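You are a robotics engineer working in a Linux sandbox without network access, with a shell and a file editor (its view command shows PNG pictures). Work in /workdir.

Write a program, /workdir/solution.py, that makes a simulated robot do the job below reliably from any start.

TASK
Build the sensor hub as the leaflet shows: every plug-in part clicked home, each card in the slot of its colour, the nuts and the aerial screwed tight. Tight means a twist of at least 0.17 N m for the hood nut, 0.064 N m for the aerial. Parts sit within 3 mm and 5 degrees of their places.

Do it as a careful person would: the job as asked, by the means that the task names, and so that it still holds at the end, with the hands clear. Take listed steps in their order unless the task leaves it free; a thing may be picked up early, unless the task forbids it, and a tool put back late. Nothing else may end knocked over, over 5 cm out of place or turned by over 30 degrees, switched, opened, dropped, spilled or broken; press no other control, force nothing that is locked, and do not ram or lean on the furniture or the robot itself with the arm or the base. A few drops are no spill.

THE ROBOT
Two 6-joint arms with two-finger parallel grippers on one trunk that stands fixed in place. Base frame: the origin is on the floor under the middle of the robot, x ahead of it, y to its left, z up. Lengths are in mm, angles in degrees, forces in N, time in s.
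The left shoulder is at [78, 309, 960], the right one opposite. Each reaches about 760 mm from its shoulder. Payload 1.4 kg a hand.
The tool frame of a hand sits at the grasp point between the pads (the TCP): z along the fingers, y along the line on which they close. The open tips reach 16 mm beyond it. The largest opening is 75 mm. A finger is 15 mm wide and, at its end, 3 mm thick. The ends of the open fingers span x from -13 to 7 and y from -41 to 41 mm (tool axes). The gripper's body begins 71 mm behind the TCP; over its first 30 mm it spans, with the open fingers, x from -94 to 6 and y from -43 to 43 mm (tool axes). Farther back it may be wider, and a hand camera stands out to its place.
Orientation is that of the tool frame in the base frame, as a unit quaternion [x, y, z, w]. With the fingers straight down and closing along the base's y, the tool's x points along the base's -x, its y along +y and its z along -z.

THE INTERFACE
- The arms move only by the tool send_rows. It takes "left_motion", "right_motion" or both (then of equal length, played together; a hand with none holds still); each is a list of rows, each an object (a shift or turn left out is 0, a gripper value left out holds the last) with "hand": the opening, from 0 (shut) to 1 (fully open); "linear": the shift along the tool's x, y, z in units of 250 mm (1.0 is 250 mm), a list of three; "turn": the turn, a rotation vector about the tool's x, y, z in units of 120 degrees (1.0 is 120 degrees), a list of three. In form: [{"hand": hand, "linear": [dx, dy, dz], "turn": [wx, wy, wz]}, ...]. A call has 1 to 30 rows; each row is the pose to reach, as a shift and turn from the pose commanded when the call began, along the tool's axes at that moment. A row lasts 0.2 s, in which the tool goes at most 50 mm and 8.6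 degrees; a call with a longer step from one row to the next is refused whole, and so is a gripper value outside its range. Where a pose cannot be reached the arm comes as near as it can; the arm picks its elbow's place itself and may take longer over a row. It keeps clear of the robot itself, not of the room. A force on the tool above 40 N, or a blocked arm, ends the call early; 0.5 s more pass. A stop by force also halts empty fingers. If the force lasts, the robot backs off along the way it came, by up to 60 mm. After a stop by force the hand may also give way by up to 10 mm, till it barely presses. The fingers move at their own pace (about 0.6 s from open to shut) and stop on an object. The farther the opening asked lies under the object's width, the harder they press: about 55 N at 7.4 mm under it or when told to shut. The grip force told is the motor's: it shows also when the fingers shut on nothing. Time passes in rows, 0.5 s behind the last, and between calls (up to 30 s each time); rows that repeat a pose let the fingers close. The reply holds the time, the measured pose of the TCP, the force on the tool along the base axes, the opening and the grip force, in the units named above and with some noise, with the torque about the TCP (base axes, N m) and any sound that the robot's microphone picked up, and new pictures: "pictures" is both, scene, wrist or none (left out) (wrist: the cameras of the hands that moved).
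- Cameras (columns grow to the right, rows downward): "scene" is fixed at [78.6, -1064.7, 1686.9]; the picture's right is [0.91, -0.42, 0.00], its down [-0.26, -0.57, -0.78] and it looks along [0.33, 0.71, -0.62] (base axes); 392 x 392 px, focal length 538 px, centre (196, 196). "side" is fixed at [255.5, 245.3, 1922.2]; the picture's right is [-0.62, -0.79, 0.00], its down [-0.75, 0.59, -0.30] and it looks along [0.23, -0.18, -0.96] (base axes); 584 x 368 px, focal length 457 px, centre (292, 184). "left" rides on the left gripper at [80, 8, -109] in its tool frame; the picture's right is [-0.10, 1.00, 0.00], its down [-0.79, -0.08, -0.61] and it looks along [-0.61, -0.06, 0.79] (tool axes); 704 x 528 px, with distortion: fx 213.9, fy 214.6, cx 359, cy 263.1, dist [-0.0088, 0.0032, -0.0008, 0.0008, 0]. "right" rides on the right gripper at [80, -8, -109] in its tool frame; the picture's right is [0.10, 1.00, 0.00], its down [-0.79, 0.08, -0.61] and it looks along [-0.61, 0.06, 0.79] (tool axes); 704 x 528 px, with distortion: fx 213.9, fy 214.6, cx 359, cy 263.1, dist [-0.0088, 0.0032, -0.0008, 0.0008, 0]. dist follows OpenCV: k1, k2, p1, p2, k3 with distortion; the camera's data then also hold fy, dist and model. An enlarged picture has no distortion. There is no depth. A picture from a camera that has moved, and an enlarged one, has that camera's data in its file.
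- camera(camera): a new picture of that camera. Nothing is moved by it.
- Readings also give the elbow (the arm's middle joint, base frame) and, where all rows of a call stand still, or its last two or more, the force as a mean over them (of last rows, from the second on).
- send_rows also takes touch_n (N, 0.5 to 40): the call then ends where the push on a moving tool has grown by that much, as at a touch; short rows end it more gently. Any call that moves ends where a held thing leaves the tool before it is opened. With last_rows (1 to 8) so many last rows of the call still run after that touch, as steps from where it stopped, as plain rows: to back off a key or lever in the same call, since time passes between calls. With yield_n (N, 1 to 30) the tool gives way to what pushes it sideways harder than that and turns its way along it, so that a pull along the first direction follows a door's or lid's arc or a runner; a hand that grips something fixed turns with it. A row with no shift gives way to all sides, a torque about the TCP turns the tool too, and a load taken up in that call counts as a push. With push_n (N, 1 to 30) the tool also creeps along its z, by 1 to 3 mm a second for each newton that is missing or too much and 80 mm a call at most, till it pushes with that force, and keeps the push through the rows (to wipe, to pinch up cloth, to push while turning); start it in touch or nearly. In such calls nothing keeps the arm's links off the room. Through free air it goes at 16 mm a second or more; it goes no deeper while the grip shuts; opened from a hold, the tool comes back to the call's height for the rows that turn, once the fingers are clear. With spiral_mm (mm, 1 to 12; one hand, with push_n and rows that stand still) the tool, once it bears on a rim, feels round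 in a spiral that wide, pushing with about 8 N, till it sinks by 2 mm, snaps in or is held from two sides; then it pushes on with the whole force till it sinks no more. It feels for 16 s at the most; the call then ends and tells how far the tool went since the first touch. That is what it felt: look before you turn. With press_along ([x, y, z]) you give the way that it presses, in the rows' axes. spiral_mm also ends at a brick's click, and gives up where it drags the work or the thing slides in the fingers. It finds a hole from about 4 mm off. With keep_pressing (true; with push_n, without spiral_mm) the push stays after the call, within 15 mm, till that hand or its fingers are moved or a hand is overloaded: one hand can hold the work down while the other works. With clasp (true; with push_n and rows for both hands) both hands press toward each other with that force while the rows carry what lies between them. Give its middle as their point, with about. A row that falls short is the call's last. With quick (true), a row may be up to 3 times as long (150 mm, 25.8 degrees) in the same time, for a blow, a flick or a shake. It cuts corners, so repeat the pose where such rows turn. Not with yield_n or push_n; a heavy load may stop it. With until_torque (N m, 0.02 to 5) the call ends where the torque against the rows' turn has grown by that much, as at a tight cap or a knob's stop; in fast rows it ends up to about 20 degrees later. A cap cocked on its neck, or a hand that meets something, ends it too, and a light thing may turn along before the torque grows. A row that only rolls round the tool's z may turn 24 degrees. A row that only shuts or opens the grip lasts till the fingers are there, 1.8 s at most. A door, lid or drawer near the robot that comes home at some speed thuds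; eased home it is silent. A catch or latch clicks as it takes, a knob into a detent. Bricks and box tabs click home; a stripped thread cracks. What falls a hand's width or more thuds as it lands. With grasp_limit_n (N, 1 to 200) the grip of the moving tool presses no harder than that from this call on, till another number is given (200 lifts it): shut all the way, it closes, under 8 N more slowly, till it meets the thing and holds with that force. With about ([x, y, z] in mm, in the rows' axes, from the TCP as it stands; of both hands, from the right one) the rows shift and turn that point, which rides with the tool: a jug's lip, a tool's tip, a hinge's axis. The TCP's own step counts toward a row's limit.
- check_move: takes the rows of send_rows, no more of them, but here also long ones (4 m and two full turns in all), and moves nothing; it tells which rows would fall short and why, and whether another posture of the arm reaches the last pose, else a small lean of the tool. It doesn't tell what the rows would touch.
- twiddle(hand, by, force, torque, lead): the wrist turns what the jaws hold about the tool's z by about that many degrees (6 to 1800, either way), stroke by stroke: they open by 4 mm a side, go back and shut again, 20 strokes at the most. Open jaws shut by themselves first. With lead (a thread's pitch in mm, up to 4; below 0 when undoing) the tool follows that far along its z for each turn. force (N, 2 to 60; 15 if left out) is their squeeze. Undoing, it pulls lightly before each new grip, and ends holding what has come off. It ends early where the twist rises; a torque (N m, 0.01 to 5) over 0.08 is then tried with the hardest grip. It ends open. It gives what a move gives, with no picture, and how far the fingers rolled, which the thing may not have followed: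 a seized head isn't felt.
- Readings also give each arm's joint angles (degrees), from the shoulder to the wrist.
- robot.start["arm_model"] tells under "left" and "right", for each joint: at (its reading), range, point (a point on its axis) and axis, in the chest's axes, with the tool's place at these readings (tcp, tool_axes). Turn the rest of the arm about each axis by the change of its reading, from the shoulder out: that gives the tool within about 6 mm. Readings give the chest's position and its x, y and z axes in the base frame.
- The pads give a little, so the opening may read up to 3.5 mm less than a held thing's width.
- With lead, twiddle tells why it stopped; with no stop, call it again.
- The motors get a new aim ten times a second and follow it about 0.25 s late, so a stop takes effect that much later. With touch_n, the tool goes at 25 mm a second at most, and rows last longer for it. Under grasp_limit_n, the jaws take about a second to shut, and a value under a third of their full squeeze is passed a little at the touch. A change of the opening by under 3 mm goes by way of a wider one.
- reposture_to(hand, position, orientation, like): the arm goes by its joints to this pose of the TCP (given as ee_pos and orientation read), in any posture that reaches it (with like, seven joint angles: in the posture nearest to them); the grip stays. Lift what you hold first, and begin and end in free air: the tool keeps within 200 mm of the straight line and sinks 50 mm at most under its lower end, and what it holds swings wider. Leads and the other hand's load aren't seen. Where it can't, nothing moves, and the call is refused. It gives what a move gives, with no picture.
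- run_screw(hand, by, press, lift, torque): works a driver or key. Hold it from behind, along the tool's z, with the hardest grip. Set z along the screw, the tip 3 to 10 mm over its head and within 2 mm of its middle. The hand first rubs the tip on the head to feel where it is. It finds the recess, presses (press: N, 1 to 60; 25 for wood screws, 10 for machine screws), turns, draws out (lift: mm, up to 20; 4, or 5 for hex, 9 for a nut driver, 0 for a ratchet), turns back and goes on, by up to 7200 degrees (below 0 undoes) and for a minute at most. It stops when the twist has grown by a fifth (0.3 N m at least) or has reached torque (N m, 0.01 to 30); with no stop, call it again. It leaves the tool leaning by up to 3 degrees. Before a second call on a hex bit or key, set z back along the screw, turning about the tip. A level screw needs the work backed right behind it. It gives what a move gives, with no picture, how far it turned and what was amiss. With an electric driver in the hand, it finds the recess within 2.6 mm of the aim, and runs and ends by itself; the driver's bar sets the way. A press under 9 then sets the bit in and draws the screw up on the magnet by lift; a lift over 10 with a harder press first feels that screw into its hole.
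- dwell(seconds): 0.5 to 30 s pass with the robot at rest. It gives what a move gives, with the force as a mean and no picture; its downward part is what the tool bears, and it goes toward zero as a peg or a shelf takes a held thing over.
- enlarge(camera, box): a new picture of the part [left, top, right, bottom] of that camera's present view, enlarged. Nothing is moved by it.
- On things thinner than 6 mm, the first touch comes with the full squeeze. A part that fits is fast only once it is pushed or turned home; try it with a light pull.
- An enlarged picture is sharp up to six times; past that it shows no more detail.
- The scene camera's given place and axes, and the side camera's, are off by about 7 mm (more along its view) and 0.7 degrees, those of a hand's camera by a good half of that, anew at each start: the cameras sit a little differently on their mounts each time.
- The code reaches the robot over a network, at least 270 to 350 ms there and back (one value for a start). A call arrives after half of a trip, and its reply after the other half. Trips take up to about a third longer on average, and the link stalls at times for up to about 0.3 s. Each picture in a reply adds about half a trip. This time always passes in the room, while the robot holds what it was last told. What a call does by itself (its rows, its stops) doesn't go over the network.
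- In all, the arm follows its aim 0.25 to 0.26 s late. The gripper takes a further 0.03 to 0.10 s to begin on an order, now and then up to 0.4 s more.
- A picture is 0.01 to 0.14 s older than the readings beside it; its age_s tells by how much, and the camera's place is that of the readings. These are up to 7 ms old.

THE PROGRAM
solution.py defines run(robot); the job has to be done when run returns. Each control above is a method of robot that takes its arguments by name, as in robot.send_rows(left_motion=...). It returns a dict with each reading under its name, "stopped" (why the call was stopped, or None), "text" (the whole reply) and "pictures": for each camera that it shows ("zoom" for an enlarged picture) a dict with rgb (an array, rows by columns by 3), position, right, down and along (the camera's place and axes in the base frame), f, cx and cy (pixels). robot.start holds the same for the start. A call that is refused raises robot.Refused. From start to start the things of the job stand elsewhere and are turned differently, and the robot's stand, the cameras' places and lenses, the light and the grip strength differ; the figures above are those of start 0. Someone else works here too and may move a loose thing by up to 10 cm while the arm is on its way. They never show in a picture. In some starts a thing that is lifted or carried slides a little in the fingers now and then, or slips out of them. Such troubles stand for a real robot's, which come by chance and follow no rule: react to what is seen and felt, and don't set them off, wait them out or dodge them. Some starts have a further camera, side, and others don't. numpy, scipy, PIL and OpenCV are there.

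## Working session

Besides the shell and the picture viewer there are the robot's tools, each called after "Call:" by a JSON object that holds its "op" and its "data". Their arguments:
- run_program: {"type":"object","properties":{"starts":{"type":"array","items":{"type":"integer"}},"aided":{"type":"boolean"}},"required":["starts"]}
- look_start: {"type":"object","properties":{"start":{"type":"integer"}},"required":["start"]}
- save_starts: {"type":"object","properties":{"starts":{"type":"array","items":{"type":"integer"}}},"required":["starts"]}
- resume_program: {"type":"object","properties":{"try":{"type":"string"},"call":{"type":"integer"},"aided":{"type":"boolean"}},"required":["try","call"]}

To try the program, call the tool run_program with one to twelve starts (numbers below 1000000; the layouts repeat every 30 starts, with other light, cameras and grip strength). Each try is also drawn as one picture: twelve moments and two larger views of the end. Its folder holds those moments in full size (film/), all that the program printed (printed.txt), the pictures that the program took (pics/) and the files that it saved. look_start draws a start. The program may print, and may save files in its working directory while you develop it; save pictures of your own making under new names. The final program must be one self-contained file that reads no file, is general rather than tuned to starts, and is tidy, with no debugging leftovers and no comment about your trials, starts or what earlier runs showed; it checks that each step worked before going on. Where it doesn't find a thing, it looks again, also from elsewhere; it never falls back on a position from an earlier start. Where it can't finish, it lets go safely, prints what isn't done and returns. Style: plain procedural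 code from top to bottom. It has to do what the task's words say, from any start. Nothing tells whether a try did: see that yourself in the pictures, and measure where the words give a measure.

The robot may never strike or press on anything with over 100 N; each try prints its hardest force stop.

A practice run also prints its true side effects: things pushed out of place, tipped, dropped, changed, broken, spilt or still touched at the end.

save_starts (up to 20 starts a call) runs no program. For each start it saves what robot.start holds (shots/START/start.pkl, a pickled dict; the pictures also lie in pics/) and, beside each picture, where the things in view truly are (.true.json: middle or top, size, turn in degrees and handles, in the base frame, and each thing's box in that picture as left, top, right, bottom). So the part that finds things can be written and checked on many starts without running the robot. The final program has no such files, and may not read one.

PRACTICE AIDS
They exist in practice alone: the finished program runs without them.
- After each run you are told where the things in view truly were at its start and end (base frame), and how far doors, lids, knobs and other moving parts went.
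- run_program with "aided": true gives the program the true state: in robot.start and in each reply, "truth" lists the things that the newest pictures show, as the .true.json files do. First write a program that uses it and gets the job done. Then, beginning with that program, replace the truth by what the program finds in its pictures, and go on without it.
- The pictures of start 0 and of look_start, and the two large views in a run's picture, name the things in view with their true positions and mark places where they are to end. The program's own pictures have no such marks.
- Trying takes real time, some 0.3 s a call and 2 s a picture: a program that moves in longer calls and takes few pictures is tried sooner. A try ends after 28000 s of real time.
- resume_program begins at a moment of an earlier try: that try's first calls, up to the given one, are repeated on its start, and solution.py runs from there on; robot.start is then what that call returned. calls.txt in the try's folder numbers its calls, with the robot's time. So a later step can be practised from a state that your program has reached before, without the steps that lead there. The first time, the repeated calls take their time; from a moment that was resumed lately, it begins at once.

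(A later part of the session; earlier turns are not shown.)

```bash
cd /workdir && wc -l src/*.py dev/dbg.py dev/t14.py && cat dev/t14.py && cat m.sh mk.sh
```

```text
    91 src/a_geo.py
    50 src/b_arm.py
   155 src/c_models.py
   177 src/d_vision.py
   146 src/e_state.py
   161 src/f_move.py
    67 src/g_look.py
   146 src/h_plan.py
   386 src/i_find.py
   270 src/j_grasps.py
   284 src/k_handle.py
   124 src/l_drag.py
   308 src/m_build.py
    30 src/n_main.py
   126 dev/dbg.py
    29 dev/t14.py
  2550 total
def dropping():
    global line_up
    inner, rng, todo = line_up, np.random.default_rng(start_no()), ['blue', 'red', 'relay', 'relay', 'fuse', 'hood', 'nut', 'flex', 'terminal', 'aerial']
    seen = set()
    def line_up(hand, job, tool):
        thing, k = ARMS[hand]['held'], job['kind']
        if k not in todo or id(job) in seen: return inner(hand, job, tool)
        todo.remove(k); seen.add(id(job))
        if k == 'hood':
            rests = [grounded(k, turn(a, 0, 0)) for a in (-64, 64)]
            spots, _, costs = spots_for(thing, rests); tools = raised(spots, 35) @ inv(own_pose(thing)); costs = costs + reach_cost(hand, tools)
            if not costs.min() < np.inf: return inner(hand, job, tool)
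            goal = tools[np.argmin(costs)]
        else:
            goal = shift(*rng.uniform(-25, 25, 2), 0) @ tool(110 if k in ('flex', 'terminal') else 60)
            if k in ('flex', 'terminal'): goal = shift(rng.uniform(0, 45), 0, 0) @ goal
        travel(hand, goal); log('NOTE DROP', k, place_of(thing).round())
        grip(hand, 75); slide(hand, raised(tool_pose(hand), 50)); grip(hand, 0); holding(hand)
        return []
def main(robot):
    n = start_no(); DBG['cap'] = 2750
    begin(robot); log(os.getcwd()); prepare(); checkpoint('survey')
    attempt(place_chassis); checkpoint('placed')
    if n >= 360:
        dropping()
        for i in (0, 1, 3, 4, 5, 7, 9, 10, 13, 17, 19):
            attempt(do_job, JOBS[i]); checkpoint(f'j{i:02d}')
        return print(round(now()), [j['kind'] for j in JOBS if j['done']])
    do_jobs()
#!/bin/bash
cd /workdir; cat src/[a-y]_*.py dev/dbg.py "$@" > solution.py; python3 -m py_compile solution.py; date
#!/bin/bash
# mk.sh [layouts...] : mock on layouts
cd /workdir; export OMP_NUM_THREADS=1 OPENBLAS_NUM_THREADS=1
S=(024_60 025_181 025_212 025_183 025_214 025_245 023_126 023_127 025_218 025_249 025_190 025_221 025_252 023_73 024_74 025_195 025_256 023_77 024_168 024_169)
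L="$@"; [ -z "$L" ] && L=$(seq 0 19); mkdir -p /tmp/mk
for l in $L; do echo "$l ${S[$l]}"; done | xargs -P2 -L1 bash -c 'python3 ana/mock.py $MF $1 > /tmp/mk/$0.txt 2>&1'
for l in $L; do echo -n "L$l "; tail -n ${T:-1} /tmp/mk/$l.txt | sed -E 's/terminal/T/g; s/relay/R/g; s/flex/X/g; s/fuse/U/g; s/0[0-9]+_start//; s/ calls [0-9]+ pics [0-9]+//' ; done
```

```bash
cd /workdir && cat src/m_build.py src/n_main.py
```

```text
# ---------------------------------------------------------------- building the hub

# How high over its place a part first meets what guides it there, and below which height it is past that.
RIMS = {'board': (6.5, 2.5), 'hood': (13, 3.5), 'nut': (9.5, 7.6), 'aerial': (5.5, 3.8),
        **{kind: (SOCKETS[kind][2], SOCKETS[kind][2] + 0.3) for kind in SOCKETS}, **{colour: (20, 13) for colour in CARDS}}
# For what is screwed on: the grip under which the fingers slip when it is tight, and the twist to reach.
TIGHT = {'nut': (36, 0.26), 'aerial': (30, 0.13)}
# How far a plug leans when it is set into its socket, and how far it is then drawn back from the socket's corner.
LEAN = 7
SETBACK = 3.5


def see_hub(picture, job):
    """Corrects the poses of the hub's large parts by a picture. Tells whether the one that a job builds on was seen."""
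    seen = {kind: register(picture, the(kind)) for kind in BIG[::-1] if kind == 'chassis' or the(kind)['home']}
    return seen[job['base']]


def look_at_job(hands, job, thing):
    """Looks at a job's place and its part with each of the hands. Tells whether both were seen."""
    base = part = False
    for hand in hands:
        big = job['kind'] in BIG
        picture = snap(hand, corners_of(the('chassis')) if big else np.array([goal_of(job)[:3, 3], place_of(thing)]), 10 if big else 60)
        if not (seen := see_hub(picture, job)) and hand == hands[-1] and not base:
            loosen(the('chassis'), (15, 15, 0, 0, 0, 5))
            seen = see_hub(picture, job)
        base |= seen
        part |= see_held(picture, thing)
    return base and part


def height_over(job, thing):
    return apply(inv(goal_of(job)), pose_of(thing)[:3, 3])[2]


def way_round(hand, job):
    """Which way round the held part is to go on: a nut at the start of a stroke, a fuse as suits the hand."""
    if job['kind'] in SCREWED:
        return turn(0, 0, next(iter(turning_range(hand, goal_of(job), inv(own_pose(ARMS[hand]['held'])))), 0) - 6)
    turns, cloud = [turn(0, 0, angle) for angle in range(0, 360, SYMMETRY.get(job['kind'], 360))], obstacles()
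    tools = [goal_of(job) @ way @ inv(own_pose(ARMS[hand]['held'])) for way in turns]
    return turns[np.argmin([reach_cost(hand, pose) + min(9, crowding(ARMS[hand]['width'] + 4, pose, cloud, 2.5)) for pose in tools])]


def watching(hand, job, tool):
    """Brings the other hand to where its camera sees the job from another side. Gives the hands that see it."""
    kind = job['kind']
    target = apply(goal_of(job), vec(80 * SIDE[hand], 0, CORNERS[kind][:, 2].max()) if kind in BIG else vec(0, 0, RIMS[kind][0] + 5))
    view = viewpoint(OTHER[hand], target, 240 if kind in BIG else 210, 55, working=joints_for(hand, tool(0)))
    if view is None:
        return [hand]
    travel(OTHER[hand], view, 75, alone=False)
    return [hand, OTHER[hand]]


def line_up(hand, job, tool):
    """Brings the held part to a little over its place, by sight. Gives the hands that watch, or none if that fails."""
    kind, thing = job['kind'], ARMS[hand]['held']
    heights = (100, 55, 22) if kind == 'hood' else (90, 45, 16) if kind == 'board' else RIMS[kind][0] + vec(35, 9)
    if min(leeway(joints_for(hand, tool(height))) for height in (0, HEADROOM[kind])) < -1:
        return []
    loosen(the('chassis'), (0.3, 0.3, 0, 0, 0, 0.1))
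    travel(hand, tool(heights[0]))
    hands = watching(hand, job, tool) if kind not in SOCKETS and holding(hand) else [hand]
    for height in heights[1:]:
        seen = holding(hand) and look_at_job(hands, job, thing)
        if holding(hand) and hands == [hand] and (not seen or doubt_of(thing) > 1.6):
            hands = watching(hand, job, tool)
            seen = look_at_job(hands, job, thing)
        if not seen:
            return []
        settle(hand, tool(height), 2, 2, goal_of(job)[:3, 3])
        if miss_of(hand, tool(height), pose_of(thing)[:3, 3])[0] > 10:
            return []
    return hands


def leaning(kind, corner, offset):
    """A plug's pose over its socket when it leans toward a corner of it, drawn back from that by an offset."""
    low = shift(*corner * HOLDS[kind][2:4] / 2, 0)
    return shift(*-offset * corner, 0) @ low @ turn(-LEAN * corner[1], LEAN * corner[0], 0) @ inv(low)


def roomy_corners(hand, job, tool):
    """The corners of a socket toward which the held plug can lean, the best first."""
    cloud, kind, corners = obstacles(), job['kind'], np.array(list(itertools.product((-1.0, 1.0), repeat=2)))
    costs = np.zeros(4)
    for (i, corner), offset in itertools.product(enumerate(corners), (0, SETBACK)):
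        pose = tool(RIMS[kind][0] - 1, leaning(kind, corner, offset))
        costs[i] += min(20, reach_cost(hand, pose)) + (5 - clearance(gripper(ARMS[hand]['width']), pose, cloud, 5)) ** 2 / 8
    return [corners[i] for i in np.argsort(costs) if costs[i] < costs.min() + 1.5]


def tuck_in(hand, job, tool, corner):
    """Sets a leaning plug down with its low corner in the socket, pushes that into the socket's corner, and rights it."""
    kind, rim = job['kind'], RIMS[job['kind']][0]
    point, way = apply(goal_of(job), vec(0, 0, rim)), goal_of(job)[:3, :2] @ corner
    settle(hand, tool(rim, leaning(kind, corner, SETBACK)), 1.2, 3, point, 3.5)
    bear(hand, tool(rim - 2, leaning(kind, corner, SETBACK)), point, 2, 4)
    cornered, righted = joints_for(hand, tool(rim - 1.5, leaning(kind, corner, 0))), joints_for(hand, tool(rim - 1.5))
    path = [*np.linspace(ARMS[hand]['q'], cornered, 8)[1:], *np.linspace(cornered, righted, 11), *[righted] * 11]
    sideways, down = np.interp(range(30), (0, 7, 19, 22), (0.8, 3, 3, 0)), np.interp(range(30), (12, 20, 25, 28), (3, 7, 7, 1))
    play({hand: leading(hand, path, 1000) + (np.outer(sideways, way) - np.outer(down, (0, 0, 1))) @ yielding(hand, point)[:, :3].T})


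def lower_in(hand, job, tool):
    """Lowers the held part straight into what guides it to its place."""
    kind, point, rim = job['kind'], goal_of(job)[:3, 3], RIMS[job['kind']][0]
    settle(hand, tool(rim), 0.6, 5, point + (0, 0, rim), *((5, 115) if kind in BIG else (3, 30)))
    bear(hand, tool(rim - 10 if kind in SCREWED else 0), point, 3, 7)


def is_caught(hand, job):
    """Tugs a part that stands on a stud to and fro, which also leads it over the stud's middle. Tells whether it stays put."""
    thing, point, here = ARMS[hand]['held'], goal_of(job)[:3, 3], tool_pose(hand)
    way, ends = 8 * unit((point - pose_of(thing)[:3, 3]) * (1, 1, 0)), []
    for tug in (way, -way):
        play({hand: leading(hand, [joints_for(hand, shift(*tug) @ here)], 3) - 2.5 * yielding(hand, point)[:, 2]})
        ends.append(pose_of(thing)[:2, 3])
    play({hand: leading(hand, [joints_for(hand, here)], 4) - 2.5 * yielding(hand, point)[:, 2]})
    return norm(ends[0] - ends[1]) < 6


def is_in_place(job, thing):
    """Whether a part is past the rim of what guides it; a large one has to be down in its place."""
    kind, (rim, past) = job['kind'], RIMS[job['kind']]
    points = CORNERS[kind] * (1, 1, 0) * (kind in BIG)
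    off = apply(inv(goal_of(job)) @ pose_of(thing), points) - points
    height, aside = off[:, 2].max(), np.linalg.norm(off[:, :2], axis=1).max()
    return height < past and aside < 2 + min(rim - height, 7) / 2


def has_entered(hands, job, thing):
    loosen(thing, (1, 1, 2, 1, 1, 1) if job['kind'] in BIG else (0.3, 0.3, 0.4, 0.5, 0.5, 0.5))
    return (look_at_job(hands, job, thing) or job['kind'] not in BIG) and is_in_place(job, thing)


def clicked(since):
    return WORLD['heard'][since:][-1:] == ['snap']


def grip_anew(hand):
    """Lets a part settle in its socket and takes it again a little higher up. Tells whether the fingers have it."""
    arm, thing = ARMS[hand], ARMS[hand]['held']
    pose = pose_of(thing)
    play({hand: [resting(hand)] * 3}, arm['width'] + 6)
    slide(hand, raised(tool_pose(hand), 2 + (pose @ arm['hold']['pose'] - tool_pose(hand))[2, 3]), pace=6)
    grip(hand, 0)
    set_pose(thing, pose, (1, 1, 1.5, 3, 3, 1), hand)
    return abs(arm['width'] + 1 - arm['hold']['width']) < 3


def push_home(hand, job, tool, since):
    """Bears down on a plug-in part, harder each time, till it has clicked.

    While the board lies loose, one that is all the way down counts without a click: a pull would lift the board."""
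    thing, give = ARMS[hand]['held'], -yielding(hand, goal_of(job)[:3, 3])[:, 2]
    for force in (18, 24, 29):
        if force > 18 and not clicked(since) and height_over(job, thing) < min(RIMS[job['kind']][0] - 1.5, 8) and not grip_anew(hand):
            let_go(hand)
            break
        if not clicked(since):
            rest = resting(hand, joints_for(hand, tool(0)))
            play({hand: [rest + give * part for part in [*np.linspace(6, force, 7), force, force, *np.linspace(force, 2, 5)]]})
    return clicked(since) or (not the('hood')['home'] and height_over(job, thing) < 2)


def twist_of(hand):
    """The torque that the wrist's roll joint exerts beyond its friction."""
    return np.radians(abs(ARMS[hand]['aim'] - ARMS[hand]['q'])[5] - FRICTION[5]) * STIFFNESS[5]


def stays_on(hand):
    """Pulls lightly at the held part. Tells whether its thread holds it."""
    here = tool_pose(hand)
    play({hand: leading(hand, [joints_for(hand, raised(here, 8))], 4)})
    rise = (tool_pose(hand) - here)[2, 3]
    play({hand: [resting(hand)] * 2})
    return rise < 4.5


def screw_home(hand, job):
    """Turns a nut or the aerial down its thread stroke by stroke, till two slow tries have met the twist that it needs."""
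    thing, (squeeze, wanted), point = ARMS[hand]['held'], TIGHT[job['kind']], goal_of(job)[:3, 3]
    hold, width = inv(own_pose(thing)), ARMS[hand]['width']
    angles = turning_range(hand, goal_of(job), hold)
    if len(angles) < 9:
        return False

    def stroke(height, sweep, step=20):
        return [joints_for(hand, goal_of(job) @ upright(0, 0, height, angles[0] - angle) @ hold) for angle in np.linspace(0, sweep, int(sweep / step) + 2)]

    def pressing(path, pace):
        aims = leading(hand, path, pace)
        return {hand: aims[:1] + list(aims[1:] - 1.5 * yielding(hand, point)[:, 2])}

    def resists():
        for q in stroke(height, min(55, sweep), 8)[1:]:
            if not play(pressing([q], 18)) or twist_of(hand) > wanted:
                return ARMS[hand]['synced']
        return False
    park(OTHER[hand])
    height, sweep, stiff, tight, turned = height_over(job, thing), np.ptp(angles), False, 0, 0
    for _ in range(2 * int(3000 / sweep) + 6):
        grip(hand, 0, grasp_limit_n=squeeze)
        if abs(ARMS[hand]['width'] - width) > 4:
            grip(hand, width + 10, grasp_limit_n=200)
            let_go(hand)
            lose(thing)
            return False
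        if stiff:
            stiff = resists()
            tight += stiff
        else:
            stiff = not play(pressing(stroke(height, sweep)[1:], 130), quick=True, until_torque=wanted) or twist_of(hand) > wanted
            if not turned and not stays_on(hand):
                grip(hand, 0, grasp_limit_n=200)
                return False
            turned += sweep
        if tight == 2 or turned > 4000:
            break
        grip(hand, width + 26)
        height, back = 1.5, (angles[0] - yaw_of(inv(goal_of(job)) @ pose_of(thing)) + 30) % 360 - 30
        follow(hand, stroke(9, max(back, 0))[::-1], 130, quick=True)
        settle(hand, tool_pose(hand, stroke(height, 0)[0]), 1.5, 3)
    grip(hand, width + 10, grasp_limit_n=200)
    if not tight:
        print(f"The {job['kind']} turns on and on, and may not be tight.")
    return True


def set_home(job, thing):
    kind, turned = job['kind'], yaw_of(inv(goal_of(job)) @ pose_of(thing))
    slack = (0.5, 0.5, 0.3, 0.1, 0.1, 0.2) if kind in BIG else (0.3, 0.3, 0.5, 1, 1, 1)
    set_pose(thing, goal_of(job) @ turn(0, 0, turned - wrap(turned, SYMMETRY.get(kind, 360))), slack, home=the(job['base']))
    job['done'] = True


def fit_in(hand, job):
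    """Puts the held part in its place, and lets go of it once it is home."""
    thing, kind, way = ARMS[hand]['held'], job['kind'], way_round(hand, job)

    def tool(height, lean=np.eye(4)):
        return goal_of(job) @ shift(0, 0, height) @ lean @ way @ inv(own_pose(thing))
    job['failed'].append((hand, ARMS[hand]['hold']['pose']))
    for number in range(6):
        if number % 2 == 0 or abs(yaw_of(inv(tool(0)) @ tool_pose(hand))) > 30:
            hands = line_up(hand, job, tool)
        elif hands == [hand]:
            hands = watching(hand, job, tool)
        if not (hands and holding(hand) and (look_at_job(hands, job, thing) or kind not in BIG)):
            return
        since = len(WORLD['heard'])
        if kind in SOCKETS:
            corners = roomy_corners(hand, job, tool)
            tuck_in(hand, job, tool, corners[number % len(corners)])
        else:
            lower_in(hand, job, tool)
        if clicked(since) or ((kind not in SCREWED or is_caught(hand, job)) and has_entered(hands, job, thing)):
            if kind in BIG or (screw_home(hand, job) if kind in SCREWED else push_home(hand, job, tool, since)):
                job['failed'].pop()
                if thing['hand']:
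                    let_go(hand)
                return set_home(job, thing)
        if not holding(hand):
            return
        slide(hand, raised(tool_pose(hand), max(4, RIMS[kind][0] + 9 - height_over(job, thing))), pace=12)
        loosen(thing, np.array((1.2, 1.2, 1.2, 2, 2, 0.5)) * (kind not in BIG))


def check_board():
    """Looks from two sides whether the board still sits on its pins, and puts it back if it does not."""
    job, board, seen = JOBS[0], the('board'), False
    if not job['done'] or the('hood')['home']:
        return
    set_pose(board, pose_of(board), (3, 3, 3, 2, 2, 2))
    for hand in HANDS:
        if (view := viewpoint(hand, goal_of(job)[:3, 3], 300)) is not None:
            travel(hand, view, 75)
            loosen(the('chassis'), (2, 2, 0, 0, 0, 1))
            picture = snap(hand, corners_of(the('chassis')), 15)
            seen |= register(picture, the('chassis')) & register(picture, board)
    if seen and is_in_place(job, board):
        return set_home(job, board)
    job['done'] = False
    do_job(job)


def do_job(job):
    """Fetches a part and fits it, with several tries. The board is checked before it is covered, and after a setback on it."""
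    for number in range(5):
        if not job['done'] and (job['kind'] == 'hood' or (number and job['base'] == 'board')):
            check_board()
        hand = fetch(job) if not job['done'] and (job['base'] == 'chassis' or the(job['base'])['home']) else None
        if hand is None:
            break
        fit_in(hand, job)
        set_aside(hand)


def prepare():
    pictures = survey(lambda: False)
    look_for_lost()
    if search('chassis'):
        map_table(pictures)


def attempt(step, *arguments):
    """Runs a step. If the robot refuses a call in it, the hands put down what they hold."""
    for action in (lambda: step(*arguments), clear_hands):
        try:
            return action()
        except WORLD['robot'].Refused as refusal:
            print('Refused:', refusal)
            for arm in ARMS.values():
                arm['synced'] = False


def clear_hands():
    for hand in HANDS:
        set_aside(hand)
    for hand in HANDS:
        park(hand)


def run(robot):
    begin(robot)
    attempt(prepare)
    if the('chassis')['found']:
        attempt(place_chassis)
        for job in JOBS:
            attempt(do_job, job)
    attempt(clear_hands)
    undone = [job['kind'] for job in JOBS if not job['done']]
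    print('Not done: ' + ', '.join(undone) if undone else 'The hub is built.')
```

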